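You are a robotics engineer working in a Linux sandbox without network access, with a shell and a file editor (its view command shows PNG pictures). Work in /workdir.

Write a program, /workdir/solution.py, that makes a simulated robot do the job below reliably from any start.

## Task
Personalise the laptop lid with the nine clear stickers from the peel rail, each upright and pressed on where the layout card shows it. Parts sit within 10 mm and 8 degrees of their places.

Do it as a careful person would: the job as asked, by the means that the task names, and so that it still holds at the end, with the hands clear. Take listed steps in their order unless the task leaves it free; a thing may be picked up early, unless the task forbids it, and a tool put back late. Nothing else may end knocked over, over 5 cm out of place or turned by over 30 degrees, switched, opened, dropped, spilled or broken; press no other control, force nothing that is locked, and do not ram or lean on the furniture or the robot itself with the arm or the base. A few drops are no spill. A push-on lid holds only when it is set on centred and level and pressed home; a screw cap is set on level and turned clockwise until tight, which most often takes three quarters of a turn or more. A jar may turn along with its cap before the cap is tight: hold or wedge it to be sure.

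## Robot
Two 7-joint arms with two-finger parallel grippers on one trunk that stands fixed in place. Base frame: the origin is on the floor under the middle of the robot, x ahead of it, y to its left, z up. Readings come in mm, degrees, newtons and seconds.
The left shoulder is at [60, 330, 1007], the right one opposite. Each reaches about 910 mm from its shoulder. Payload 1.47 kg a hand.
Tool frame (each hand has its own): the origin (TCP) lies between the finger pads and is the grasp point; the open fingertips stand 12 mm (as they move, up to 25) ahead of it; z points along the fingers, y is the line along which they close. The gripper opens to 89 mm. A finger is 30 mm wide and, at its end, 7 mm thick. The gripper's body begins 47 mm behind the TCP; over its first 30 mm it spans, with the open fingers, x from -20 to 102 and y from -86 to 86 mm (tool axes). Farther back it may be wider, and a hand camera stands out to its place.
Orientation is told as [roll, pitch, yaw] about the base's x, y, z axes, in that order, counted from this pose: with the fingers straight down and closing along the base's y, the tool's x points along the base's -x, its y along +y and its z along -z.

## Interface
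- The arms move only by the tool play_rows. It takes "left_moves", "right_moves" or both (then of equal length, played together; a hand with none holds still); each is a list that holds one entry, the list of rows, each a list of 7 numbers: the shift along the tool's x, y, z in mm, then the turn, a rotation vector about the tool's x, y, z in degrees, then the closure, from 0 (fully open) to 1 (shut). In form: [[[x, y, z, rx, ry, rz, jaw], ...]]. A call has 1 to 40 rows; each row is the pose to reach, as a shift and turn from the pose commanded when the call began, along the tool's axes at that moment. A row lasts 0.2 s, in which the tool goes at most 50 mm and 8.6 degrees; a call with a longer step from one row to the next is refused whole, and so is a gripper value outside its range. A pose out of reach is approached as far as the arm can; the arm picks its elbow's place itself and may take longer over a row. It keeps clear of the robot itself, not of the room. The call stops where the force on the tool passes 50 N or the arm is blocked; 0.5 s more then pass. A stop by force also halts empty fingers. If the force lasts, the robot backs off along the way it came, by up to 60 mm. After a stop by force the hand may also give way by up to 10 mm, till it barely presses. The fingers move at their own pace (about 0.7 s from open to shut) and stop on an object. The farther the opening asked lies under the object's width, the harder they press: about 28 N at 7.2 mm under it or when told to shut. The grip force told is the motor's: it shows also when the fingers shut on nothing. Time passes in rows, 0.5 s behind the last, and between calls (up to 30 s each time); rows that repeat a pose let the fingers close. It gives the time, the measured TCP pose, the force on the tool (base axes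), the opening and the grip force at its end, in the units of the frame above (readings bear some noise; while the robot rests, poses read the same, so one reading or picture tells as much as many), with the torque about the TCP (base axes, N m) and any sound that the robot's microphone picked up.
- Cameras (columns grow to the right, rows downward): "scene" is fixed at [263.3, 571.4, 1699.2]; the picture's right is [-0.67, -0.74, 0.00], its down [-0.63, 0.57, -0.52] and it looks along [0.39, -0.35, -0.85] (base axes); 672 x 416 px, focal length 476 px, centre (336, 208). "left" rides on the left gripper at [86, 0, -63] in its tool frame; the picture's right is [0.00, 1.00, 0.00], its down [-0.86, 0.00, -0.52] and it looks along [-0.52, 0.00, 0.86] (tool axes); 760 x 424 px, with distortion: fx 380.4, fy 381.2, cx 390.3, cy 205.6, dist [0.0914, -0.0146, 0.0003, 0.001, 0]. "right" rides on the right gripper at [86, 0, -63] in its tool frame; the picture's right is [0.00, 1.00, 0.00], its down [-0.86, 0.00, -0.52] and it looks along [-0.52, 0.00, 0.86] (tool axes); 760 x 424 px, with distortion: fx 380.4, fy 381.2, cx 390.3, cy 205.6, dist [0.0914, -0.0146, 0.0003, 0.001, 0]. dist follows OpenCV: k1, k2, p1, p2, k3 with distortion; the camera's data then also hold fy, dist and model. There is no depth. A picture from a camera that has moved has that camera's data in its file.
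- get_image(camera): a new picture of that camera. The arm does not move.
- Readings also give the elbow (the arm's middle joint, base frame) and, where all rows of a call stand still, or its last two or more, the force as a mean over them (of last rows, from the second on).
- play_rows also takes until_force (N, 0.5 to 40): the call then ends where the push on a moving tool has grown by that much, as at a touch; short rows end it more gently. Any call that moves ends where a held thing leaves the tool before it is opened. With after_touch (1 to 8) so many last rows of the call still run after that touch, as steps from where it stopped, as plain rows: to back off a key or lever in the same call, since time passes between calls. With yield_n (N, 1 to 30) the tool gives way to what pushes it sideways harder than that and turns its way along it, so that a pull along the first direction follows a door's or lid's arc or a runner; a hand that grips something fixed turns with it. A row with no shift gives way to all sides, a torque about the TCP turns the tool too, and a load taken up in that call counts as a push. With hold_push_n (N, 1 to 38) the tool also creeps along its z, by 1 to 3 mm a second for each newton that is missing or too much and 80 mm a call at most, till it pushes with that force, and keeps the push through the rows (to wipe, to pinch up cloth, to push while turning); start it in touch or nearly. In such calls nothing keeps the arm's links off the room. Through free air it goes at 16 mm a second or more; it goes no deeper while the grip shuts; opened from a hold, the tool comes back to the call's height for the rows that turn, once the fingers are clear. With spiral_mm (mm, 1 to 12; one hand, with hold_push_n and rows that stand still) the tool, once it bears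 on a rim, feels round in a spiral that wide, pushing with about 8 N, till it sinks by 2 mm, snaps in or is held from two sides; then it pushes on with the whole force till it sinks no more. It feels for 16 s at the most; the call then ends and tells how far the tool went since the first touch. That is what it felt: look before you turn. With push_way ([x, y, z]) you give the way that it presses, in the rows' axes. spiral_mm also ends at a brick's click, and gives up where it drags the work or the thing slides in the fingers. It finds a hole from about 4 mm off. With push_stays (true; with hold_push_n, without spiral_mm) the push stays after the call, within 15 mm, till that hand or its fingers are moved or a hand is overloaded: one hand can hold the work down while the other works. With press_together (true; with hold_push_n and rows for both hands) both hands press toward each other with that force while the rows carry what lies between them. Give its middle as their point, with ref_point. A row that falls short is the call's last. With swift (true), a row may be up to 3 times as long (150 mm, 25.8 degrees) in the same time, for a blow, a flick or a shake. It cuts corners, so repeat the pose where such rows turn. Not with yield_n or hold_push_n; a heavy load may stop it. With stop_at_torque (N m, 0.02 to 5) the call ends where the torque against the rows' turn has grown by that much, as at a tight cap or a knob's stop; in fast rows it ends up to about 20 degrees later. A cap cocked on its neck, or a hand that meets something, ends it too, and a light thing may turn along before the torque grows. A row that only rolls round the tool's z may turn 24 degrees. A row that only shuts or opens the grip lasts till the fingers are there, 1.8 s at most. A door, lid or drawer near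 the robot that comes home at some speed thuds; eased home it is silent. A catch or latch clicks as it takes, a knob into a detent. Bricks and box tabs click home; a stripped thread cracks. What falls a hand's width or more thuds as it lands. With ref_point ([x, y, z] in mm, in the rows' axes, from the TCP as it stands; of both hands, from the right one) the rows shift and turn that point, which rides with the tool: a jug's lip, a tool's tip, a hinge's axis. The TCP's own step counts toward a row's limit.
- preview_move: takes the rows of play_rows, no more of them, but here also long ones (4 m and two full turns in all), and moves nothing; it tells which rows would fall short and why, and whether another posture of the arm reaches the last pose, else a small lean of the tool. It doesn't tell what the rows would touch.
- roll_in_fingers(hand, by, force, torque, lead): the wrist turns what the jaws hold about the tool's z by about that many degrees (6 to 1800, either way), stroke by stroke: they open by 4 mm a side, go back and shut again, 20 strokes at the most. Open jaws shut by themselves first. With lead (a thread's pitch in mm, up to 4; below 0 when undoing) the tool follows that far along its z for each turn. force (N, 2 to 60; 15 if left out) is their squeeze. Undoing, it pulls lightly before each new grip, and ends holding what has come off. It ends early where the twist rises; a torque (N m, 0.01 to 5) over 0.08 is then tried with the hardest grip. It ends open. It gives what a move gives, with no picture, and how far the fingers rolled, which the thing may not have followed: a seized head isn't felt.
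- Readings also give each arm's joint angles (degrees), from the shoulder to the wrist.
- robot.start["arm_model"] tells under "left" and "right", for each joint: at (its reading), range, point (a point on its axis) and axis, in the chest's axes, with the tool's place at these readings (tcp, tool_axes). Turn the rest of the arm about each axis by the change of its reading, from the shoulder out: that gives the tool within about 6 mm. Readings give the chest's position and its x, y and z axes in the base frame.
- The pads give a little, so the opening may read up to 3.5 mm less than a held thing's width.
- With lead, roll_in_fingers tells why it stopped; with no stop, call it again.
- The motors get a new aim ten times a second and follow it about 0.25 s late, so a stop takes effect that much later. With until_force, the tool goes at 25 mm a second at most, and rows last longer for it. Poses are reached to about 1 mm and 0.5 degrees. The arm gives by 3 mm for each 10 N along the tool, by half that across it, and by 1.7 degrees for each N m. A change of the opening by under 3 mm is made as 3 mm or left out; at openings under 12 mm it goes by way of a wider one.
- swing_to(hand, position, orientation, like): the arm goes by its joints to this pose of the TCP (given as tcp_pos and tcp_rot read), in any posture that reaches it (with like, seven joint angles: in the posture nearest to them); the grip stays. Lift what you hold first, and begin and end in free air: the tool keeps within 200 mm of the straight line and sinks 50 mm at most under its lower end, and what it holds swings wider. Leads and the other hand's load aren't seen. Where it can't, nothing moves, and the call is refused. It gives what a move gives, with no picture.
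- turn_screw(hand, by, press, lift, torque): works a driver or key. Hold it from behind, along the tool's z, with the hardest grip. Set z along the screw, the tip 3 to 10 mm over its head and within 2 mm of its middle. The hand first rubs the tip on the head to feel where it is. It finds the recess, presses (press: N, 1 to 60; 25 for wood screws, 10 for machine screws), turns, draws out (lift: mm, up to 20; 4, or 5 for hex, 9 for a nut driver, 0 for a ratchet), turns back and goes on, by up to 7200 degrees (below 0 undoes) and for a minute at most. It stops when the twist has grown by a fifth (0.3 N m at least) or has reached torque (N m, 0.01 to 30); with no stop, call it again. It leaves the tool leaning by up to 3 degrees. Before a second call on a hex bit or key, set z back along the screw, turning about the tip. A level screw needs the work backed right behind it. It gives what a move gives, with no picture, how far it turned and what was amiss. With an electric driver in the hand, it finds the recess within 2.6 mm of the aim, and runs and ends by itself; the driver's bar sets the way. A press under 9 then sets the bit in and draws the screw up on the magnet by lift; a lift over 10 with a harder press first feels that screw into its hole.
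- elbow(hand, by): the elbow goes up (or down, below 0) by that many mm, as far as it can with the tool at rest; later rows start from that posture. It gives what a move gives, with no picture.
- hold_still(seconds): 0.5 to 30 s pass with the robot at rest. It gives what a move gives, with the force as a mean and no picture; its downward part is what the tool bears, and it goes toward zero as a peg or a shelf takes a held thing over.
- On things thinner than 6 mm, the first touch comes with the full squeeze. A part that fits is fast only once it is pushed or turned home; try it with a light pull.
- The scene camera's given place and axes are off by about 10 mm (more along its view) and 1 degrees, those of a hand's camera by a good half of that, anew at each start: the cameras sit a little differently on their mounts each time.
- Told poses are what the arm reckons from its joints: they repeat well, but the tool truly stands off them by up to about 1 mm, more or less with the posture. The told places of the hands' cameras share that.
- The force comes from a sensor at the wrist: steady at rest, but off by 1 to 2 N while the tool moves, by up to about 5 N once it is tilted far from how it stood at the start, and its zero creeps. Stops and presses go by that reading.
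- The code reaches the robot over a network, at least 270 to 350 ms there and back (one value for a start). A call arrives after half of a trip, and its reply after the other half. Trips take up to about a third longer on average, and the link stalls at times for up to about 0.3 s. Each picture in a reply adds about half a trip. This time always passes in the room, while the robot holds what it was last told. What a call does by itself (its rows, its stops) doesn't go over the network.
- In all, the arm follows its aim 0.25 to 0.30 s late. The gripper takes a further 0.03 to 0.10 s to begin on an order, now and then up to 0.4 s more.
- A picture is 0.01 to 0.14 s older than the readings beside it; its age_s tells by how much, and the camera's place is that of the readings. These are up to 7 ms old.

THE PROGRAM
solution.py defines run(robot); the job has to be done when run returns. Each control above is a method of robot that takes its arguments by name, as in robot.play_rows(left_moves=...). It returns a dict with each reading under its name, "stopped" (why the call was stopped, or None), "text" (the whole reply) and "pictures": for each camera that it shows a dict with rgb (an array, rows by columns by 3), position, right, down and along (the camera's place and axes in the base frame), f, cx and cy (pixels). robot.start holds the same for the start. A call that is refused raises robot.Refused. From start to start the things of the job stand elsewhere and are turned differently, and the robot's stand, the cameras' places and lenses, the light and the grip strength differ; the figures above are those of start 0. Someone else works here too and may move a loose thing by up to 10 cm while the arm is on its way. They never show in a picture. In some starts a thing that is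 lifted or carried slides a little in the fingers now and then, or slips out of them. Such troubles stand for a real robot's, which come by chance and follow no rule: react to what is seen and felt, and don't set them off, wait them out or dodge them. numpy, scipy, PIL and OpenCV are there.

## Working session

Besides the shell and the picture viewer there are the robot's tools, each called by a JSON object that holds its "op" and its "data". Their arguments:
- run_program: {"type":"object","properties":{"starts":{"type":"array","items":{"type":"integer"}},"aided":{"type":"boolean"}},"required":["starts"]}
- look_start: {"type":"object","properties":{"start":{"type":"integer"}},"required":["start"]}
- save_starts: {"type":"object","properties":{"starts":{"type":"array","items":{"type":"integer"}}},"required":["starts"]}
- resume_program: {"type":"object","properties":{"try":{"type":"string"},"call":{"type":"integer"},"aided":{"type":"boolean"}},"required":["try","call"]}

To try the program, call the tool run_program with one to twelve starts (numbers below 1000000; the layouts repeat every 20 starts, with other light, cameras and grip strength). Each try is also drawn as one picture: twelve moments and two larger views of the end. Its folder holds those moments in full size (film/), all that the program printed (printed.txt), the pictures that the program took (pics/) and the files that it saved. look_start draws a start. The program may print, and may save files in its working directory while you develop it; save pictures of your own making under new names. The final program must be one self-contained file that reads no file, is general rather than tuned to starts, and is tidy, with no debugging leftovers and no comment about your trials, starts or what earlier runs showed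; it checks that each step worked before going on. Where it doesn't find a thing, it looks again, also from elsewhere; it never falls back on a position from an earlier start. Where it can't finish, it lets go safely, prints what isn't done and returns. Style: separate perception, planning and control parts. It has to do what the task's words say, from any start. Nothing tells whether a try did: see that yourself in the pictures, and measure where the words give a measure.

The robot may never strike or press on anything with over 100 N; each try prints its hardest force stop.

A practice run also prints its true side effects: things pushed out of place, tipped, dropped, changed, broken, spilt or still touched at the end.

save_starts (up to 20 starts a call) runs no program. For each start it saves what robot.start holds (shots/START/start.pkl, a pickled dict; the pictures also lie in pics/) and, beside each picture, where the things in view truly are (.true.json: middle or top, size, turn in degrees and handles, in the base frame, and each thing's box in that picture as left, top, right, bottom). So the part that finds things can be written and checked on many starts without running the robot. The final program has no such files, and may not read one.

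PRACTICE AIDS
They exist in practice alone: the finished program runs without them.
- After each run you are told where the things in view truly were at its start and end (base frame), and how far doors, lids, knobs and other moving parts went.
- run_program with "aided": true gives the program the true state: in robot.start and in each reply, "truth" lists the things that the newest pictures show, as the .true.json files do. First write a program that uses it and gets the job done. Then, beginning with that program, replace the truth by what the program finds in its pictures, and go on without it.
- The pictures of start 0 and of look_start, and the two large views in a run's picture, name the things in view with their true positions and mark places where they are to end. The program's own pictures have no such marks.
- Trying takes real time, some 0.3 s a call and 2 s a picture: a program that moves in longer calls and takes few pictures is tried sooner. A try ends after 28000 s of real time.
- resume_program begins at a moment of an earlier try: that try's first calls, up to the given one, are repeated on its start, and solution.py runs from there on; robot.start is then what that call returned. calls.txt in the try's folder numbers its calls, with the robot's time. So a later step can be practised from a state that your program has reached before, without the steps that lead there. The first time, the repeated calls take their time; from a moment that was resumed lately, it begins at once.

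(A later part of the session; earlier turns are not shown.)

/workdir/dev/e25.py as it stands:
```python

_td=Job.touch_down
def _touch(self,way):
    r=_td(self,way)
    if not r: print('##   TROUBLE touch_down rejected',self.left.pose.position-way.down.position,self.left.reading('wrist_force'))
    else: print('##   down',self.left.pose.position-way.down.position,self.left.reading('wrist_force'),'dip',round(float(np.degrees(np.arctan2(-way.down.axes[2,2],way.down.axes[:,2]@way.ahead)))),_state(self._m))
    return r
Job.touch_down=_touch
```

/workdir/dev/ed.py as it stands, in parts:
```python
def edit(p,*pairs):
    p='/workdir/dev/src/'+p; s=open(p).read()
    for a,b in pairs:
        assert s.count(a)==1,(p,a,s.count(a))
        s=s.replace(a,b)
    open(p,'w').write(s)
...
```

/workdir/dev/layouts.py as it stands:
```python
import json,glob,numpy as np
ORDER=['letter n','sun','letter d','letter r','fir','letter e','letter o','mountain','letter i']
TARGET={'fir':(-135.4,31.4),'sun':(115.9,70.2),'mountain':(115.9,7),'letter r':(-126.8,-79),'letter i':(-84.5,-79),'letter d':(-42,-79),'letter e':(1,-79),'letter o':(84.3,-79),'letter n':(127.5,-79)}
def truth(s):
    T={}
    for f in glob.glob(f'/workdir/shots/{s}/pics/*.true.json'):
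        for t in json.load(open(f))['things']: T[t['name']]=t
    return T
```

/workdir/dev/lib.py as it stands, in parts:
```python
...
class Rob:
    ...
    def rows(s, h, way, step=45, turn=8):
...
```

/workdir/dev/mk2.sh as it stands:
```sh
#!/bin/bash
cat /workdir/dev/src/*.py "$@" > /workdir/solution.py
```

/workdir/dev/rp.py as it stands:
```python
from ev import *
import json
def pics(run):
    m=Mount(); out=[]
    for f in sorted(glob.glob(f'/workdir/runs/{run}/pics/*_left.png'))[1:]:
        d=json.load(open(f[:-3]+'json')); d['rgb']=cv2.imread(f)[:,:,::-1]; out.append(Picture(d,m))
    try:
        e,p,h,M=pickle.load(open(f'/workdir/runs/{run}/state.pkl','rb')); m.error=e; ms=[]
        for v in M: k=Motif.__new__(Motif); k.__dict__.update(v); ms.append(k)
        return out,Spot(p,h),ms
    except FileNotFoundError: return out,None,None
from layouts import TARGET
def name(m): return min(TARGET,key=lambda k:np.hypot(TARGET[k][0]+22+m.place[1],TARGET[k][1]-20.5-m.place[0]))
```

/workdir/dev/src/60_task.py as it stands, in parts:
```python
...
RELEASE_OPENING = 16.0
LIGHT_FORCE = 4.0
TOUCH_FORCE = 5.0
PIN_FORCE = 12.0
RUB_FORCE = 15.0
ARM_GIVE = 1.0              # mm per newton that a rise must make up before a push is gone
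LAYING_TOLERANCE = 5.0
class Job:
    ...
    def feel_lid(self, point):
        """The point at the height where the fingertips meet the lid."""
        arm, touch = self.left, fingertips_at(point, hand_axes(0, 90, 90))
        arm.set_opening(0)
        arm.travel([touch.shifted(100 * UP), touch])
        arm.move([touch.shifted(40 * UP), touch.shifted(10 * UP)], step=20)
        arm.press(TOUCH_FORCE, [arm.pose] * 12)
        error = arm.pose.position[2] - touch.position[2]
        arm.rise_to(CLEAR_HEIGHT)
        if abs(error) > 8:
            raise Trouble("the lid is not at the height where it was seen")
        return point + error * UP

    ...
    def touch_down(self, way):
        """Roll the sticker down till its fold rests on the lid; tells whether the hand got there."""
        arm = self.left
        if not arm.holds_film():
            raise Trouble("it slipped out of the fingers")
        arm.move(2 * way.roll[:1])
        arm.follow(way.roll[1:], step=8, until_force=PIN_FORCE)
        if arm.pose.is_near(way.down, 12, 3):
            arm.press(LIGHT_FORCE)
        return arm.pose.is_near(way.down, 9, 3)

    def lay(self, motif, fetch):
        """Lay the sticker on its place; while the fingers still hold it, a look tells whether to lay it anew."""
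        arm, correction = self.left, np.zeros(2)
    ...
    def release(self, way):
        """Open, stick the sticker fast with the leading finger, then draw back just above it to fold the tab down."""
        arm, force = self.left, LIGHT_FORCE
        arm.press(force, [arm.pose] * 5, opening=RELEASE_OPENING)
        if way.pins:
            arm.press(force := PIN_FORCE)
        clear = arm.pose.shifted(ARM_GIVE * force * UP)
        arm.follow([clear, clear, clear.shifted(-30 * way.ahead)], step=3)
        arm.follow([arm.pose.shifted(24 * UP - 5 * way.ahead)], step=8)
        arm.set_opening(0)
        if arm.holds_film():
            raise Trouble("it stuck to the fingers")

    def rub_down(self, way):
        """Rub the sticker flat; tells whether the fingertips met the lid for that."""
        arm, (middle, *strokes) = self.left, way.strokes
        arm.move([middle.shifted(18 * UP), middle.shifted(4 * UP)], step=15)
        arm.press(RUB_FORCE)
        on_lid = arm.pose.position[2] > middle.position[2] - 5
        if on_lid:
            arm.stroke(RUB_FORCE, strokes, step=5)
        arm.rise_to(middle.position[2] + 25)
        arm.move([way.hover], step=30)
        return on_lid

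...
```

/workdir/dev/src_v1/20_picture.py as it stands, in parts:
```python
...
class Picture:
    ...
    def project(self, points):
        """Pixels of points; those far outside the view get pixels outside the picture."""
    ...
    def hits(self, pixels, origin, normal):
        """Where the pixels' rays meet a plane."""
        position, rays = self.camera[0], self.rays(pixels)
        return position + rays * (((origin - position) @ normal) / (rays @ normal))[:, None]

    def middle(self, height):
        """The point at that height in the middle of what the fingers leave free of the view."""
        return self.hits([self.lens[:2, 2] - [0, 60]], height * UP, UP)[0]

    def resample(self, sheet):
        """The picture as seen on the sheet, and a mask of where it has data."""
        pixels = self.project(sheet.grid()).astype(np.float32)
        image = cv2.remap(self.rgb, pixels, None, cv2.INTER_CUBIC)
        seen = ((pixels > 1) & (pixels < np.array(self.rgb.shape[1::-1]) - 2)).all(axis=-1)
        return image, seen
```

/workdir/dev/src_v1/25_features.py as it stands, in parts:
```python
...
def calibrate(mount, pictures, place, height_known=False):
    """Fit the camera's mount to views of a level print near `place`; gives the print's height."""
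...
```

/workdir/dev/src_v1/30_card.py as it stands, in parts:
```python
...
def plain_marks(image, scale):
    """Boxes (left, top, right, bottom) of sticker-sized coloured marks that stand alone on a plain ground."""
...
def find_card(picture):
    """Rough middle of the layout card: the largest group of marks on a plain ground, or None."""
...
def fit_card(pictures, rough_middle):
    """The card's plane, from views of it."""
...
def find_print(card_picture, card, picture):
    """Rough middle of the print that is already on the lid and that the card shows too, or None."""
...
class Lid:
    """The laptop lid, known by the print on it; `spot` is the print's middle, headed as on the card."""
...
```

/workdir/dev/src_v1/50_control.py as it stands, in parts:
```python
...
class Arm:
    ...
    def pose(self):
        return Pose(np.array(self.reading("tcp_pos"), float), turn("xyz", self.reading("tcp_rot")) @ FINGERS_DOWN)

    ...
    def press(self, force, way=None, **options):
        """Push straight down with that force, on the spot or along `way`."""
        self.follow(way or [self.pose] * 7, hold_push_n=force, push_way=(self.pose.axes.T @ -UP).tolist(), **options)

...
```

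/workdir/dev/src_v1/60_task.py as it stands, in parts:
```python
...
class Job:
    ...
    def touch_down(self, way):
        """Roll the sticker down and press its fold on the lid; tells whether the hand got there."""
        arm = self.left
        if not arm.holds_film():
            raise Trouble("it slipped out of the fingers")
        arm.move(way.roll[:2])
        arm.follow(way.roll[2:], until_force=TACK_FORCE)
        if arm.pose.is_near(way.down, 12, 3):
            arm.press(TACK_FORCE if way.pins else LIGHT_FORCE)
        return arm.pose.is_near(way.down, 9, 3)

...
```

```bash
cd /workdir/dev; python3 - <<'EOF'
import json,glob
for f in sorted(glob.glob('../runs/05[04]_*/printed.txt')):
    for l in open(f):
        if l.startswith('@@'):
            d=json.loads(l[2:])
            if d['v'] in('(4, 0, 16, 12, 13, 30)','(0, 6, 16, 15, 8)'): print(d['dip'],d['depth'],[(s['tag'][0],s['x'],s['z'],s['w']) for s in d['log'][:3]])
EOF
grep -hE '##   down|## release' ../runs/055_start319/printed.txt | cut -c1-150; grep -B3 -A3 'STOP' ../runs/055_start310/printed.txt | cut -c1-400; sed -n 355,385p ../solution.py
```

```text
95 12.0 [('t', 0.2, 5.4, 0.3), ('o', 6.9, 2.9, 16.0), ('p', 9.4, 1.6, 16.8)]
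95 11.0 [('t', 0.5, 7.3, 0.3), ('o', 5.2, 1.7, 16.0), ('p', 6.8, 0.8, 17.2)]
100 13.5 [('t', -0.3, 4.0, 0.4), ('o', 7.2, 1.3, 16.8), ('p', 8.6, 0.3, 17.6)]
95 11.0 [('t', 0.5, 8.0, 0.3), ('o', 5.2, 1.1, 16.1), ('p', 6.9, 0.2, 17.1)]
95 15.5 [('t', -0.6, 3.6, 0.3), ('o', 6.3, 1.2, 16.4), ('p', 7.4, 0.5, 17.1)]
92 12.0 [('t', -1.0, 4.5, 0.4), ('o', -0.7, 1.6, 15.8), ('p', 2.1, 0.8, 16.9)]
105 15.5 [('t', -0.3, 2.5, 0.4), ('o', 0.9, 0.9, 16.6), ('p', 3.4, -1.2, 17.6)]
92 13.5 [('t', -0.6, 4.4, 0.3), ('o', -1.5, 1.8, 16.0), ('p', 1.6, 0.5, 16.3)]
105 12.0 [('t', 0.3, 4.9, 0.3), ('o', 1.3, 3.9, 16.0), ('p', 6.2, 0.4, 17.3)]
95 13.5 [('t', -1.1, 4.2, 0.3), ('o', -0.5, 2.1, 16.0), ('p', 3.9, 0.1, 16.8)]
95 15.5 [('t', 0.3, 4.1, 0.3), ('o', -0.2, 2.5, 16.1), ('p', 4.1, 0.9, 16.8)]
105 12.0 [('t', 0.5, 5.4, 0.3), ('o', 1.1, 4.2, 16.1), ('p', 5.4, 1.8, 16.8)]
105 13.5 [('t', 0.3, 4.5, 0.4), ('o', 1.4, 4.2, 16.0), ('p', 5.8, 1.0, 17.3)]
100 11.0 [('t', 0.8, 7.6, 0.4), ('o', -0.1, 3.9, 16.0), ('p', 5.7, 0.7, 17.3)]
105 13.5 [('t', 1.5, 4.8, 0.3), ('o', 2.6, 3.7, 15.9), ('p', 6.6, 0.5, 17.7)]
92 13.5 [('t', -0.1, 4.0, 0.3), ('o', -0.1, 1.5, 15.9), ('p', 2.4, 0.7, 16.8)]
##   down [ 1.   0.1 -1.1] [-1.7, -0.1, 4.4] dip 100 [sun: off [-7.2  2.9  0. ] tilt 0 z [777.0, 795.0]]
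## release call 95 t 241.9 w 0.0 37.8 [sun: off [0.8 2.9 1. ] tilt 0 z [777.0, 778.0]]
##   down [ 0.7 -0.3  1.3] [-0.5, -1.2, 3.5] dip 95 [fir: off [-7.4  3.6  0. ] tilt 0 z [777.0, 795.0]]
## release call 134 t 338.9 w 0.0 37.8 [fir: off [0.6 3.6 0. ] tilt 0 z [777.0, 778.0]]
##   down [-0.4 -0.1  1.5] [-1.2, 0.3, 3.4] dip 92 [mountain: off [5.  1.9 0. ] tilt 0 z [777.0, 795.0]]
## release call 162 t 400.6 w 0.0 37.8 [mountain: off [ 1.   1.9 -1. ] tilt 0 z [777.0, 778.0]]
##   down [0.4 0.3 0.9] [-1.9, -1.0, 4.2] dip 95 [letter r: off [8.  3.2 0. ] tilt 0 z [777.0, 795.0]]
## release call 190 t 456.4 w 0.0 37.8 [letter r: off [5.  3.2 0. ] tilt 0 z [777.0, 778.0]]
##   down [1.  0.2 0.4] [-1.3, -0.1, 3.0] dip 95 [letter n: off [8.  1.5 0. ] tilt 0 z [777.0, 795.0]]
## release call 217 t 510.4 w 0.0 37.8 [letter n: off [6.  2.5 0. ] tilt 0 z [777.0, 778.0]]
##   down [1.4 0.3 1.4] [-1.2, 0.7, 2.7] dip 95 [letter i: off [9.  1.5 0. ] tilt 0 z [778.0, 795.0]]
## release call 244 t 564.2 w 0.0 37.8 [letter i: off [10.   1.5  0. ] tilt 0 z [777.0, 778.0]]
##   down [ 0.4 -0.4 -0.1] [-2.4, -0.2, 3.9] dip 95 [letter o: off [7.  2.3 0. ] tilt 0 z [777.0, 795.0]]
## release call 271 t 618.8 w 0.0 37.8 [letter o: off [1.  2.3 0. ] tilt 0 z [777.0, 778.0]]
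##   down [ 0.6 -0.7  0.6] [-2.5, 0.0, 3.9] dip 95 [letter d: off [ 8.  1. -1.] tilt 0 z [778.0, 795.0]]
## release call 298 t 673.7 w 0.0 37.8 [letter d: off [-1.  1.  0.] tilt 0 z [777.0, 778.0]]
##   down [-0.1 -0.8  0.5] [-2.1, -0.2, 3.6] dip 95 [letter e: off [7. 2. 0.] tilt 0 z [778.0, 795.0]]
## release call 325 t 728.4 w 0.0 37.8 [letter e: off [-2.  2.  0.] tilt 0 z [777.0, 778.0]]
##   see lay letter d 0.89 [-1.  -0.6  3. ]
## lay call 308 t 680.9 w 0.4 38.1 [letter d: off [7. 1. 0.] tilt 0 z [777.0, 795.0]]
## release call 313 t 693.4 w 0.0 38.1 [letter d: off [5. 1. 0.] tilt 0 z [777.0, 778.0]]
##   STOP call 316 play_rows stopped in row 3 (left hand): the force on the tool passed its limit at 50 N (the readings are from after the stop); the commanded pose is now the measured one ['hold_push_n', 'push_way'] clock: 698.9 left_tcp_pos: [615.3, 326.7, 802.3] left_tcp_rot: [5.2, 0.0, 90.0] left_wrist_force: [-1.3, -0.2, 1.6] left_wrist_torque: [0.06, 0.0, 0.01] left_width: 0.0 left_gripper_f
## rub_down call 319 t 708.0 w 0.0 38.1 [letter d: off [6. 1. 0.] tilt 0 z [777.0, 778.0]]
##   see lies_in_place letter d 0.97 [6.2 0.2 0. ]
## search_lid call 323 t 713.2 w 0.0 38.1 [letter d: off [6. 1. 0.] tilt 0 z [777.0, 778.0]]
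    ratio = (smooth + np.float32(8)) / ground
    coloured = (np.ptp(ratio, axis=2) > 0.2) & (np.ptp(ground, axis=2) < 0.3 * ground.max(axis=2))
    marked = np.abs(ratio - 1).max(axis=2) > 0.15
    joined = cv2.morphologyEx(coloured.astype(np.uint8), cv2.MORPH_CLOSE, disc(4 * scale))
    count, labels, stats, _ = cv2.connectedComponentsWithStats(joined)
    boxes = []
    for label in range(1, count):
        size = stats[label, 2:4] / scale
        if not (14 < size.max() < 1.1 * STICKER_LENGTH and size.min() > 3):
            continue
        near = cv2.dilate((labels == label).astype(np.uint8), disc(8 * scale))
        ring = smooth[cv2.dilate(near, disc(4 * scale)) > near] + np.float32(8)
        if (np.abs(ring / np.median(ring, axis=0) - 1).max(axis=1) > 0.15).mean() < 0.2:
            pieces = cv2.connectedComponents((marked & (near > 0)).astype(np.uint8))[1]
            rows, columns = np.nonzero(np.isin(pieces, pieces[(labels == label) & (pieces > 0)]))
            boxes.append([columns.min(), rows.min(), columns.max(), rows.max()])
    return np.array(boxes, int).reshape(-1, 4)


def find_card(picture):
    """Rough middle of the layout card: the largest group of marks on a plain ground, or None."""
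    boxes = plain_marks(picture.rgb, 0.5)
    if len(boxes) < 5:
        return None
    middles = (boxes[:, :2] + boxes[:, 2:]) / 2
    close = np.linalg.norm(middles[:, None] - middles, axis=2) < 150
    group = middles[close[close.sum(axis=1).argmax()]]
    if len(group) < 5:
        return None
    middle = (group.min(axis=0) + group.max(axis=0)) / 2
    return picture.hits([middle], (WORK_HEIGHT + 25) * UP, UP)[0]
```

```bash
cd /workdir/dev; python3 - <<'EOF'
from ed import edit,between
edit('60_task.py',
 ('''LIGHT_FORCE = 4.0
TOUCH_FORCE = 5.0
PIN_FORCE = 12.0
RUB_FORCE = 15.0
''','''LIGHT_FORCE = 4.0
TACK_FORCE = 12.0
RUB_FORCE = 15.0
'''),
 ("arm.press(TOUCH_FORCE, [arm.pose] * 12)","arm.press(LIGHT_FORCE + 1, [arm.pose] * 12)"),
 ('''        """Roll the sticker down till its fold rests on the lid; tells whether the hand got there."""''',
  '''        """Roll the sticker down and press its fold on the lid; tells whether the hand got there."""'''),
 ("until_force=PIN_FORCE","until_force=TACK_FORCE"),
 ("            arm.press(LIGHT_FORCE)\n","            arm.press(TACK_FORCE if way.pins else LIGHT_FORCE)\n"),
 ("force := PIN_FORCE","force := RUB_FORCE"),
 ('''        arm.press(RUB_FORCE)
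        on_lid = arm.pose.position[2] > middle.position[2] - 5
        if on_lid:
''','''        arm.press(LIGHT_FORCE)
        on_lid = arm.pose.position[2] > middle.position[2] - 5
        if on_lid:
            arm.press(RUB_FORCE)
'''))
edit('60_task.py',("LIGHT_FORCE = 4.0\n","LIGHT_FORCE = 4.0\nTOUCH_FORCE = 5.0\n"),("LIGHT_FORCE + 1","TOUCH_FORCE"),("        arm.press(LIGHT_FORCE)\n        on_lid","        arm.press(TOUCH_FORCE)\n        on_lid"))
edit('30_card.py',('''            boxes.append([columns.min(), rows.min(), columns.max(), rows.max()])
''','''            if rows.size:
                boxes.append([columns.min(), rows.min(), columns.max(), rows.max()])
'''))
EOF
cat src/20_picture.py src/25_features.py src/30_card.py src/35_rail.py
```

```text
# ----------------------------------------------------------------------------
# Perception
# ----------------------------------------------------------------------------

FAINT_MATCH = 0.45      # likeness to a motif that is worth a closer look
GOOD_MATCH = 0.80       # likeness that counts as the motif


@dataclass
class Sheet:
    """A rectangle on a plane that a picture can be resampled onto, `scale` pixels a mm."""
    centre: np.ndarray
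    right: np.ndarray
    up: np.ndarray
    width: float
    height: float
    scale: float

    @classmethod
    def level(cls, spot, width, height, scale):
        ahead = heading_vector(spot.heading)
        return cls(spot.position, np.cross(ahead, UP), ahead, width, height, scale)

    @property
    def normal(self):
        return np.cross(self.right, self.up)

    @property
    def shape(self):
        return round(self.height * self.scale), round(self.width * self.scale)

    def points(self, pixels):
        flat = (np.asarray(pixels, float) - (np.array(self.shape[::-1]) - 1) / 2) / self.scale
        return self.centre + flat[..., :1] * self.right - flat[..., 1:] * self.up

    def grid(self):
        rows, columns = np.indices(self.shape)
        return self.points(np.dstack([columns, rows]))


class Mount:
    """How a hand camera truly sits, against its told place: shift and turn in its own axes."""

    def __init__(self):
        self.error = np.zeros(6)

    def correct(self, position, axes):
        return (position + axes @ self.error[:3],
                axes @ cv2.Rodrigues(np.radians(self.error[3:]))[0])


class Picture:
    def __init__(self, data, mount):
        self.rgb = np.ascontiguousarray(data["rgb"])
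        self.mount = mount
        self.slack = np.zeros(3)        # how far the arm stood off its reckoning
        self.told_position = np.array(data["position"], float)
        self.told_axes = Rotation.from_matrix(
            np.column_stack([data["right"], data["down"], data["along"]])).as_matrix()
        self.lens = np.array([[data["f"], 0, data["cx"]], [0, data.get("fy", data["f"]), data["cy"]], [0, 0, 1]])
        self.distortion = np.array(data.get("dist", np.zeros(5)), float)

    @property
    def camera(self):
        return self.mount.correct(self.told_position + self.slack, self.told_axes)

    def project(self, points):
        """Pixels of points; those far outside the view get pixels outside the picture."""
        position, axes = self.camera
        local = (np.asarray(points, float) - position) @ axes
        depth = np.maximum(local[..., 2], 1e-3)
        x, y = np.clip(local[..., 0] / depth, -1.3, 1.3), np.clip(local[..., 1] / depth, -1.0, 1.0)
        k1, k2, p1, p2, k3 = self.distortion
        r2 = x * x + y * y
        gain = 1 + r2 * (k1 + r2 * (k2 + r2 * k3))
        bent = np.stack([x * gain + 2 * p1 * x * y + p2 * (r2 + 2 * x * x),
                         y * gain + 2 * p2 * x * y + p1 * (r2 + 2 * y * y)], axis=-1)
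        return bent * np.diag(self.lens)[:2] + self.lens[:2, 2]

    def rays(self, pixels):
        flat = cv2.undistortPoints(np.asarray(pixels, float).reshape(-1, 1, 2), self.lens, self.distortion)
        return np.c_[flat[:, 0], np.ones(len(flat))] @ self.camera[1].T

    def hits(self, pixels, origin, normal):
        """Where the pixels' rays meet a plane."""
        position, rays = self.camera[0], self.rays(pixels)
        return position + rays * (((origin - position) @ normal) / (rays @ normal))[:, None]

    def middle(self, height):
        """The point at that height in the middle of what the fingers leave free of the view."""
        return self.hits([self.lens[:2, 2] - [0, 60]], height * UP, UP)[0]

    def resample(self, sheet):
        """The picture as seen on the sheet, and a mask of where it has data."""
        pixels = self.project(sheet.grid()).astype(np.float32)
        image = cv2.remap(self.rgb, pixels, None, cv2.INTER_CUBIC)
        seen = ((pixels > 1) & (pixels < np.array(self.rgb.shape[1::-1]) - 2)).all(axis=-1)
        return image, seen


class Features:
    """Keypoints of an image, for matching it with other views of the same print."""

    def __init__(self, image, mask=None):
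        grey = cv2.cvtColor(image, cv2.COLOR_RGB2GRAY)
        grey = (255 * (grey / max(np.percentile(grey, 99), 1)).clip(0, 1) ** 0.7).astype(np.uint8)
        if mask is not None:
            mask = cv2.erode(mask.astype(np.uint8), np.ones((7, 7), np.uint8))
        finder = cv2.SIFT_create(3000, contrastThreshold=0.02, enable_precise_upscale=True)
        keypoints, self.descriptors = finder.detectAndCompute(grey, mask)
        self.pixels = np.array([keypoint.pt for keypoint in keypoints]).reshape(-1, 2)

    def match(self, other, tolerance, perspective=False):
        """Pairs of pixels, here and in the other image, that agree on one mapping."""
        nothing = np.zeros((0, 2)), np.zeros((0, 2))
        if min(len(self.pixels), len(other.pixels)) < 8:
            return nothing
        nearest = cv2.BFMatcher().knnMatch(self.descriptors, other.descriptors, k=2)
        clear = {tuple(other.pixels[a.trainIdx]): a.queryIdx for a, b in nearest if a.distance < 0.85 * b.distance}
        if len(clear) < 8:
            return nothing
        here, there = self.pixels[list(clear.values())], np.array(list(clear))
        fit = cv2.findHomography if perspective else cv2.estimateAffinePartial2D
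        mapping, agree = fit(here, there, method=cv2.RANSAC, ransacReprojThreshold=tolerance, maxIters=10000)
        return nothing if mapping is None else (here[agree.ravel() > 0], there[agree.ravel() > 0])


def common_pixels(pictures, sheet):
    """For each two pictures, the pixels where both show the same points on or near the sheet."""
    features = [Features(*picture.resample(sheet)) for picture in pictures]
    links = []
    for i, j in itertools.combinations(range(len(pictures)), 2):
        here, there = features[i].match(features[j], 0.8 * sheet.scale, perspective=True)
        if len(here) >= 15:
            some = np.linspace(0, len(here) - 1, min(len(here), 50)).astype(int)
            here, there = here[some], there[some]
            links.append((pictures[i], pictures[i].project(sheet.points(here)),
                          pictures[j], pictures[j].project(sheet.points(there))))
    return links


def disagreement(links, origin, normal):
    """How far apart linked pixels fall on a plane."""
    return np.concatenate([(first.hits(here, origin, normal) - second.hits(there, origin, normal)).ravel()
                           for first, here, second, there in links])


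def calibrate(mount, pictures, place, height_known=False):
    """Fit the camera's mount to views of a level print near `place`; gives the print's height."""
    height = place[2]
    for _ in range(1 if height_known else 2):
        links = common_pixels(pictures, Sheet.level(Spot(np.r_[place[:2], height], 0), 210, 180, 1.6))
        if len(links) < 2 * len(pictures) - 3:
            raise Trouble("too few views of the lid's picture match")

        def residuals(values):
            mount.error = values[:6]
            for picture, slack in zip(pictures, values[7:].reshape(-1, 3)):
                picture.slack = slack
            return np.r_[2 * disagreement(links, values[6] * UP, UP), 20 * height_known * (values[6] - place[2]),
                         values[:3] / 8, values[3:6], 2 * values[7:]]

        fit = least_squares(residuals, np.r_[mount.error, height, np.zeros(3 * len(pictures))],
                            loss="soft_l1", max_nfev=30)
        misfit, height = np.median(np.abs(residuals(fit.x))), fit.x[6]
    if misfit > 1 or np.abs(fit.x[7:]).max() > 3:
        mount.error = np.zeros(6)
        raise Trouble("the views of the lid's picture disagree")
    return height


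def disc(radius):
    return cv2.getStructuringElement(cv2.MORPH_ELLIPSE, (2 * round(radius) + 1,) * 2)


def plain_marks(image, scale):
    """Boxes (left, top, right, bottom) of sticker-sized coloured marks that stand alone on a plain ground."""
    smooth = cv2.GaussianBlur(image, (0, 0), 0.7)
    ground = cv2.medianBlur(image, 2 * round(40 * scale) + 1) + np.float32(8)
    ratio = (smooth + np.float32(8)) / ground
    coloured = (np.ptp(ratio, axis=2) > 0.2) & (np.ptp(ground, axis=2) < 0.3 * ground.max(axis=2))
    marked = np.abs(ratio - 1).max(axis=2) > 0.15
    joined = cv2.morphologyEx(coloured.astype(np.uint8), cv2.MORPH_CLOSE, disc(4 * scale))
    count, labels, stats, _ = cv2.connectedComponentsWithStats(joined)
    boxes = []
    for label in range(1, count):
        size = stats[label, 2:4] / scale
        if not (14 < size.max() < 1.1 * STICKER_LENGTH and size.min() > 3):
            continue
        near = cv2.dilate((labels == label).astype(np.uint8), disc(8 * scale))
        ring = smooth[cv2.dilate(near, disc(4 * scale)) > near] + np.float32(8)
        if (np.abs(ring / np.median(ring, axis=0) - 1).max(axis=1) > 0.15).mean() < 0.2:
            pieces = cv2.connectedComponents((marked & (near > 0)).astype(np.uint8))[1]
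            rows, columns = np.nonzero(np.isin(pieces, pieces[(labels == label) & (pieces > 0)]))
            if rows.size:
                boxes.append([columns.min(), rows.min(), columns.max(), rows.max()])
    return np.array(boxes, int).reshape(-1, 4)


def find_card(picture):
    """Rough middle of the layout card: the largest group of marks on a plain ground, or None."""
    boxes = plain_marks(picture.rgb, 0.5)
    if len(boxes) < 5:
        return None
    middles = (boxes[:, :2] + boxes[:, 2:]) / 2
    close = np.linalg.norm(middles[:, None] - middles, axis=2) < 150
    group = middles[close[close.sum(axis=1).argmax()]]
    if len(group) < 5:
        return None
    middle = (group.min(axis=0) + group.max(axis=0)) / 2
    return picture.hits([middle], (WORK_HEIGHT + 25) * UP, UP)[0]


def chroma(image):
    """Colour without brightness, as a complex number whose angle is the hue."""
    red, green, blue = np.moveaxis(image.astype(np.float32), -1, 0)
    return (red - (green + blue) / 2) + 0.866j * (green - blue)


class Motif:
    """What is printed on one sticker, as the card shows it, and where it belongs on the lid."""
    SCALE = 2.0

    def __init__(self, patch, ground, place):
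        self.white, self.place = (ground / ground.mean()).astype(np.float32), place
        colours = chroma(patch / self.white)
        total = (colours * np.abs(colours)).sum()
        self.hue = total / abs(total)
        self.shape = self.ink(colours)

    def __str__(self):
        ahead, left = self.place
        return f"the sticker for {-left:+.0f} mm across and {ahead:+.0f} mm up from the lid's print"

    def ink(self, colours):
        aligned = colours * np.conj(self.hue)
        return np.maximum(aligned.real - 1.5 * np.abs(aligned.imag), 0).astype(np.float32)

    def response(self, image, seen, scale, rows=slice(None)):
        """Likeness to the motif (or to some rows of it) for each place in a resampled image."""
        shape = cv2.resize(self.shape, None, fx=scale / self.SCALE, fy=scale / self.SCALE, interpolation=cv2.INTER_AREA)
        first, last, _ = rows.indices(len(shape))
        window, shape = slice(first, len(image) - len(shape) + last), shape[first:last]
        ink = self.ink(chroma(image[window] / self.white))
        likeness = cv2.matchTemplate(ink, shape, cv2.TM_CCOEFF_NORMED)
        strength = cv2.matchTemplate(ink, shape / shape.sum(), cv2.TM_CCORR)
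        in_view = cv2.matchTemplate(seen[window].astype(np.float32), shape / shape.sum(), cv2.TM_CCORR) > 0.99
        return likeness * np.minimum(strength / 15, 1) * in_view


def peak_of(response):
    """Height and sub-pixel place (from the middle; right, down) of the highest point."""
    row, column = np.unravel_index(response.argmax(), response.shape)
    place = np.array([column, row], float)
    for axis, (line, at) in enumerate(((response[row], column), (response[:, column], row))):
        if 0 < at < len(line) - 1:
            place[axis] += (line[at + 1] - line[at - 1]) / (2 * (2 * line[at] - line[at - 1] - line[at + 1]) + 1e-9)
    return float(response[row, column]), place - (np.array(response.shape[::-1]) - 1) / 2


def match_motif(picture, motif, spot, reach, turns=(0,), rows=slice(None)):
    """Best likeness to the motif within `reach` of a spot, and the spot where it is found."""
    best = (-1.0, spot)
    for degrees in turns:
        turned = spot.moved(0, 0, degrees)
        sheet = Sheet.level(turned, STICKER_WIDTH + 2 * reach, STICKER_LENGTH + 2 * reach, Motif.SCALE)
        score, (right, down) = peak_of(motif.response(*picture.resample(sheet), Motif.SCALE, rows))
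        if score > best[0]:
            best = score, turned.moved(-down / Motif.SCALE, -right / Motif.SCALE)
    return best


def upright_sheet(centre, normal, width, height, scale):
    """A sheet on a standing plane whose normal points to the viewer."""
    right = np.cross(UP, normal) / np.linalg.norm(np.cross(UP, normal))
    return Sheet(centre, right, np.cross(normal, right), width, height, scale)


def fit_card(pictures, rough_middle):
    """The card's plane, from views of it."""
    centre, normal = rough_middle, CARD_FACING
    for _ in range(2):
        sheet = upright_sheet(centre, normal, 260, 170, 2.0)
        links = common_pixels(pictures, sheet)
        if not links:
            raise Trouble("the views of the layout card do not match")

        def plane(values):
            tilted = normal + values[1] * sheet.right + values[2] * sheet.up
            return centre + values[0] * normal, tilted / np.linalg.norm(tilted)

        fit = least_squares(lambda values: disagreement(links, *plane(values)), np.zeros(3), loss="soft_l1")
        origin, normal = plane(fit.x)
        centre = links[0][0].hits(links[0][1], origin, normal).mean(axis=0)
    if np.percentile(np.abs(fit.fun), 75) > 3:
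        raise Trouble("the views of the layout card disagree")
    return upright_sheet(centre, normal, 260, 170, 2.0)


def find_print(card_picture, card, picture):
    """Rough middle of the print that is already on the lid and that the card shows too, or None."""
    sheet = Sheet.level(Spot(picture.middle(WORK_HEIGHT), 0), 800, 700, 1.0)
    image, seen = picture.resample(sheet)
    off_card = (sheet.grid() - card.centre)[..., 0] < -80
    _, there = Features(*card_picture.resample(card)).match(Features(image, seen & off_card), 4)
    if len(there) < 10 or np.ptp(there, axis=0).min() < 40:
        return None
    return sheet.points((there.min(axis=0) + there.max(axis=0)) / 2)


def similarity(source, target):
    """Least-squares turn and scale (as a complex factor) and the two means, for pixel pairs."""
    source, target = source @ [1, 1j], target @ [1, 1j]
    a, b = source - source.mean(), target - target.mean()
    return (b * a.conj()).sum() / (a * a.conj()).sum().real, source.mean(), target.mean()


class Lid:
    """The laptop lid, known by the print on it; `spot` is the print's middle, headed as on the card."""

    def __init__(self, top_view, middle, card_picture, card):
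        sheet = Sheet.level(Spot(middle, 0), 240, 240, 1.4)
        on_card, on_lid = Features(*card_picture.resample(card)).match(Features(*top_view.resample(sheet)), 2)
        if len(on_card) < 20:
            raise Trouble("the card's picture does not match the lid")
        factor, card_mean, lid_mean = similarity(on_card, on_lid)
        self.spot = Spot(sheet.points([lid_mean.real, lid_mean.imag]), -np.degrees(np.angle(factor)))
        shrink = sheet.scale / (abs(factor) * card.scale)
        self.on_card = Sheet(card.points([card_mean.real, card_mean.imag]), shrink * card.right, shrink * card.up,
                             460, 360, Motif.SCALE)
        self.sheet = Sheet.level(self.spot, 180, 140, 1.6)
        self.features = Features(*top_view.resample(self.sheet))

    def locate(self, picture, reach):
        """Where a picture shows the lid's spot, within about `reach` of the last one; or None."""
        sheet = Sheet.level(self.spot, self.sheet.width + 2 * reach, self.sheet.height + 2 * reach, self.sheet.scale)
        known, found = self.features.match(Features(*picture.resample(sheet)), 2.5)
        if len(known) < 15:
            return None
        factor, known_mean, found_mean = similarity(known, found)
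        if abs(abs(factor) - 1) > 0.04:
            return None
        middle = found_mean + factor / abs(factor) * ((np.array(self.sheet.shape[::-1]) - 1) / 2 @ [1, 1j] - known_mean)
        return Spot(sheet.points([middle.real, middle.imag]), wrapped(self.spot.heading - np.degrees(np.angle(factor))))

    def is_under(self, points):
        """Whether points lie over the lid, taken with a margin."""
        local = (points - self.spot.position) @ turn("z", self.spot.heading)
        return (np.abs(local[..., :2]) < [140, 180]).all(axis=-1)

    def place_of(self, motif):
        return self.spot.moved(*motif.place)


def read_layout(card_picture, lid):
    """The motifs that the card shows around the lid's print: the marks that share one ground."""
    image, seen = card_picture.resample(lid.on_card)
    seen[[0, -1]] = seen[:, [0, -1]] = False
    middles = [np.array([left + right, top + bottom]) / 2
               for left, top, right, bottom in plain_marks(image, Motif.SCALE)
               if seen[top:bottom + 1, left:right + 1].all()]
    if len(middles) < STICKER_COUNT:
        raise Trouble(f"only {len(middles)} stickers were read off the card")
    size = round(STICKER_WIDTH * Motif.SCALE), round(STICKER_LENGTH * Motif.SCALE)
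    patches = [cv2.getRectSubPix(image, size, tuple(middle)) for middle in middles]
    grounds = np.array([np.median(np.concatenate([patch[:6], patch[-6:]]), axis=(0, 1)) for patch in patches])
    oddness = np.abs(grounds / np.median(grounds, axis=0) - 1).max(axis=1)
    chosen = np.argsort(oddness)[:STICKER_COUNT]
    if oddness[chosen].max() > 0.25:
        raise Trouble("not all the marks that were read lie on the card")
    places = ((np.array(lid.on_card.shape) - 1) / 2 - np.array(middles)[:, ::-1]) / Motif.SCALE
    return [Motif(patches[index], grounds[index], places[index]) for index in chosen]


def lies_in_place(picture, motif, place):
    score, seen = match_motif(picture, motif, place, 15, range(-12, 13, 3))
    return score > GOOD_MATCH and seen.is_near(place, *PLACE_TOLERANCE)


def lid_kept_still(before, after, place):
    """Whether two pictures show the same colour edges (of prints, of the lid's rim) around a sticker's place."""
    sheet = Sheet.level(place, 190, 190, 1.0)
    usable = np.linalg.norm(sheet.grid() - place.position, axis=2) > 0.6 * STICKER_LENGTH
    edges = []
    for picture in (before, after):
        image, seen = picture.resample(sheet)
        light = image.mean(axis=2)
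        bright = seen & (light > 0.4 * np.median(light[seen]))       # leaves out the black fingers
        usable &= cv2.erode(bright.astype(np.uint8), disc(5)) > 0
        edges.append(np.array(np.gradient(gaussian_filter(chroma(image) / (light + 20), 2.0))))
    first, second = (edge[:, usable].ravel() for edge in edges)
    return np.vdot(first, second).real > 0.35 * np.linalg.norm(first) * np.linalg.norm(second)


def find_row(picture, motifs, lid):
    """Rough spots of the motifs on the rail: in the straight row along which they match best."""
    best_total, best = -1.0, {}
    for heading in range(-50, 51, 5):
        sheet = Sheet.level(Spot(picture.middle(WORK_HEIGHT), heading), 800, 600, 0.8)
        image, seen = picture.resample(sheet)
        seen &= ~lid.is_under(sheet.grid())
        responses = np.array([motif.response(image, seen, sheet.scale) for motif in motifs])
        totals = maximum_filter1d(responses.max(axis=2), 17, axis=1).sum(axis=0)
        if totals.max() > best_total:
            best_total, best = totals.max(), {}
            row = int(np.flatnonzero(totals == best_total).mean())
            responses[:, np.abs(np.arange(responses.shape[1]) - row) > 9] = 0
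            for motif, response in zip(motifs, responses):
                score, offset = peak_of(response)
                if score > FAINT_MATCH:
                    best[motif] = Spot(sheet.points(offset + (np.array(sheet.shape[::-1]) - 1) / 2), heading)
    return best


def identify(pictures, motifs, line):
    """Spots of the motifs in close views of the row through `line`, each on a sticker of its own."""
    sheet = Sheet.level(line, 900, STICKER_LENGTH + 70, 1.5)
    views = [picture.resample(sheet) for picture in pictures]
    responses = np.array([np.max([motif.response(*view, sheet.scale) for view in views], axis=0) for motif in motifs])
    profiles = responses.max(axis=1)
    best, span = profiles.max(axis=0), round(STICKER_WIDTH * sheet.scale)
    columns = np.flatnonzero((best == maximum_filter1d(best, 2 * span - 1)) & (best > GOOD_MATCH))
    scores = maximum_filter1d(profiles, span // 2, axis=1)[:, columns]
    spots = {}
    for index, slot in zip(*linear_sum_assignment(scores, maximize=True)):
        if scores[index, slot] > GOOD_MATCH:
            near = np.abs(np.arange(len(best)) - columns[slot]) < span / 2
            right, down = peak_of(responses[index] * near)[1] / sheet.scale
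            spots[motifs[index]] = line.moved(-down, -right)
    return spots


def row_level(pictures, motifs, line):
    """The stickers' height, from the parallax between the views."""
    sightings = [(picture, identify([picture], motifs, line)) for picture in pictures]
    links = [(first, [first.project(here[motif].position)], second, [second.project(there[motif].position)])
             for (first, here), (second, there) in itertools.combinations(sightings, 2)
             for motif in here if motif in there]
    if not links:
        raise Trouble("no sticker on the rail was recognised in two views")
    fit = least_squares(lambda height: disagreement(links, height * UP, UP), line.position[2:], loss="cauchy")
    if np.median(np.abs(fit.fun)) > 2:
        raise Trouble("the views of the rail disagree")
    return fit.x[0]


def row_turn(pictures, spots):
    """The turn from their spots' heading at which the motifs match best together."""
    turns = np.arange(-9, 10, 1.5)
    scores = [sum(max(match_motif(picture, motif, spot, 4, [degrees])[0] for picture in pictures)
                  for motif, spot in spots.items()) for degrees in turns]
    return 1.5 * peak_of(np.array([scores]))[1][0]


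def measure_row(pictures, motifs, line):
    """Spots of those stickers that close views show in the row through `line`."""
    for _ in range(2):
        line = Spot(np.r_[line.position[:2], row_level(pictures, motifs, line)], line.heading)
        spots = identify(pictures, motifs, line)
        if not spots:
            raise Trouble("no sticker on the rail was recognised")
        line = Spot(np.mean([spot.position for spot in spots.values()], axis=0),
                    line.heading + row_turn(pictures, spots))
    return {motif: Spot(spot.position, line.heading) for motif, spot in spots.items()}
```

```bash
cd /workdir/dev; ./mk2.sh spy.py e25.py; cat ev.py; ls ../runs/055_start319/pics | grep png | head -24 | tr '\n' ' '; cat > t19.py <<'EOF'
from rp import *
P,_,_=pics('055_start319'); mount=P[0].mount; out=[]
for o in (0,10):
    overview,s1,s2,front=P[o:o+4]; views=P[o+4:o+10]
    if o==0: mount.error=np.zeros(6)
    rc=find_card(overview); card=fit_card([s1,s2],rc); middle=overview.hits([overview.project(rc)],card.centre,card.normal)[0]
    rp_=find_print(front,card,overview); h=calibrate(mount,views,rp_); on=np.r_[rp_[:2],777.7]; calibrate(mount,views,on,True)
    lid=Lid(views[3],on,front,fit_card([s1,s2,front],middle)); im,seen=front.resample(lid.on_card); B=plain_marks(im,2.0); print(len(B),rc,middle)
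    im=im.copy()
    for b in B: cv2.rectangle(im,tuple(b[:2].tolist()),tuple(b[2:].tolist()),(0,255,0),1)
    out.append(np.hstack([cv2.resize(front.rgb,(646,360)),cv2.resize(im,(460,360))]))
cv2.imwrite('/tmp/c.png',np.vstack(out)[:,:,::-1])
EOF
python3 t19.py
```

```text
import glob,pickle,time,sys
for f in sorted(glob.glob('/workdir/dev/src/*.py')): exec(compile(open(f).read(),f,'exec'))
from show import grid
np.set_printoptions(precision=2,suppress=True,linewidth=180)
def load(run):
    out,T=pickle.load(open(run+'/data.pkl','rb')); m=Mount()
    return {k:Picture(v,m) for k,v in out.items()},T,m
RUNS=sorted(glob.glob('/workdir/runs/016*'))
000_left.png 000_right.png 000_scene.png 004_left.png 007_left.png 010_left.png 013_left.png 016_left.png 018_left.png 021_left.png 023_left.png 026_left.png 028_left.png 041_left.png 044_left.png 047_left.png 050_left.png 053_left.png 055_left.png 057_left.png 060_left.png 062_left.png 065_left.png 075_left.png 3 [978.43 547.37 815.  ] [939.41 523.83 849.88]
9 [907.4  429.54 815.  ] [911.29 430.44 810.46]
```

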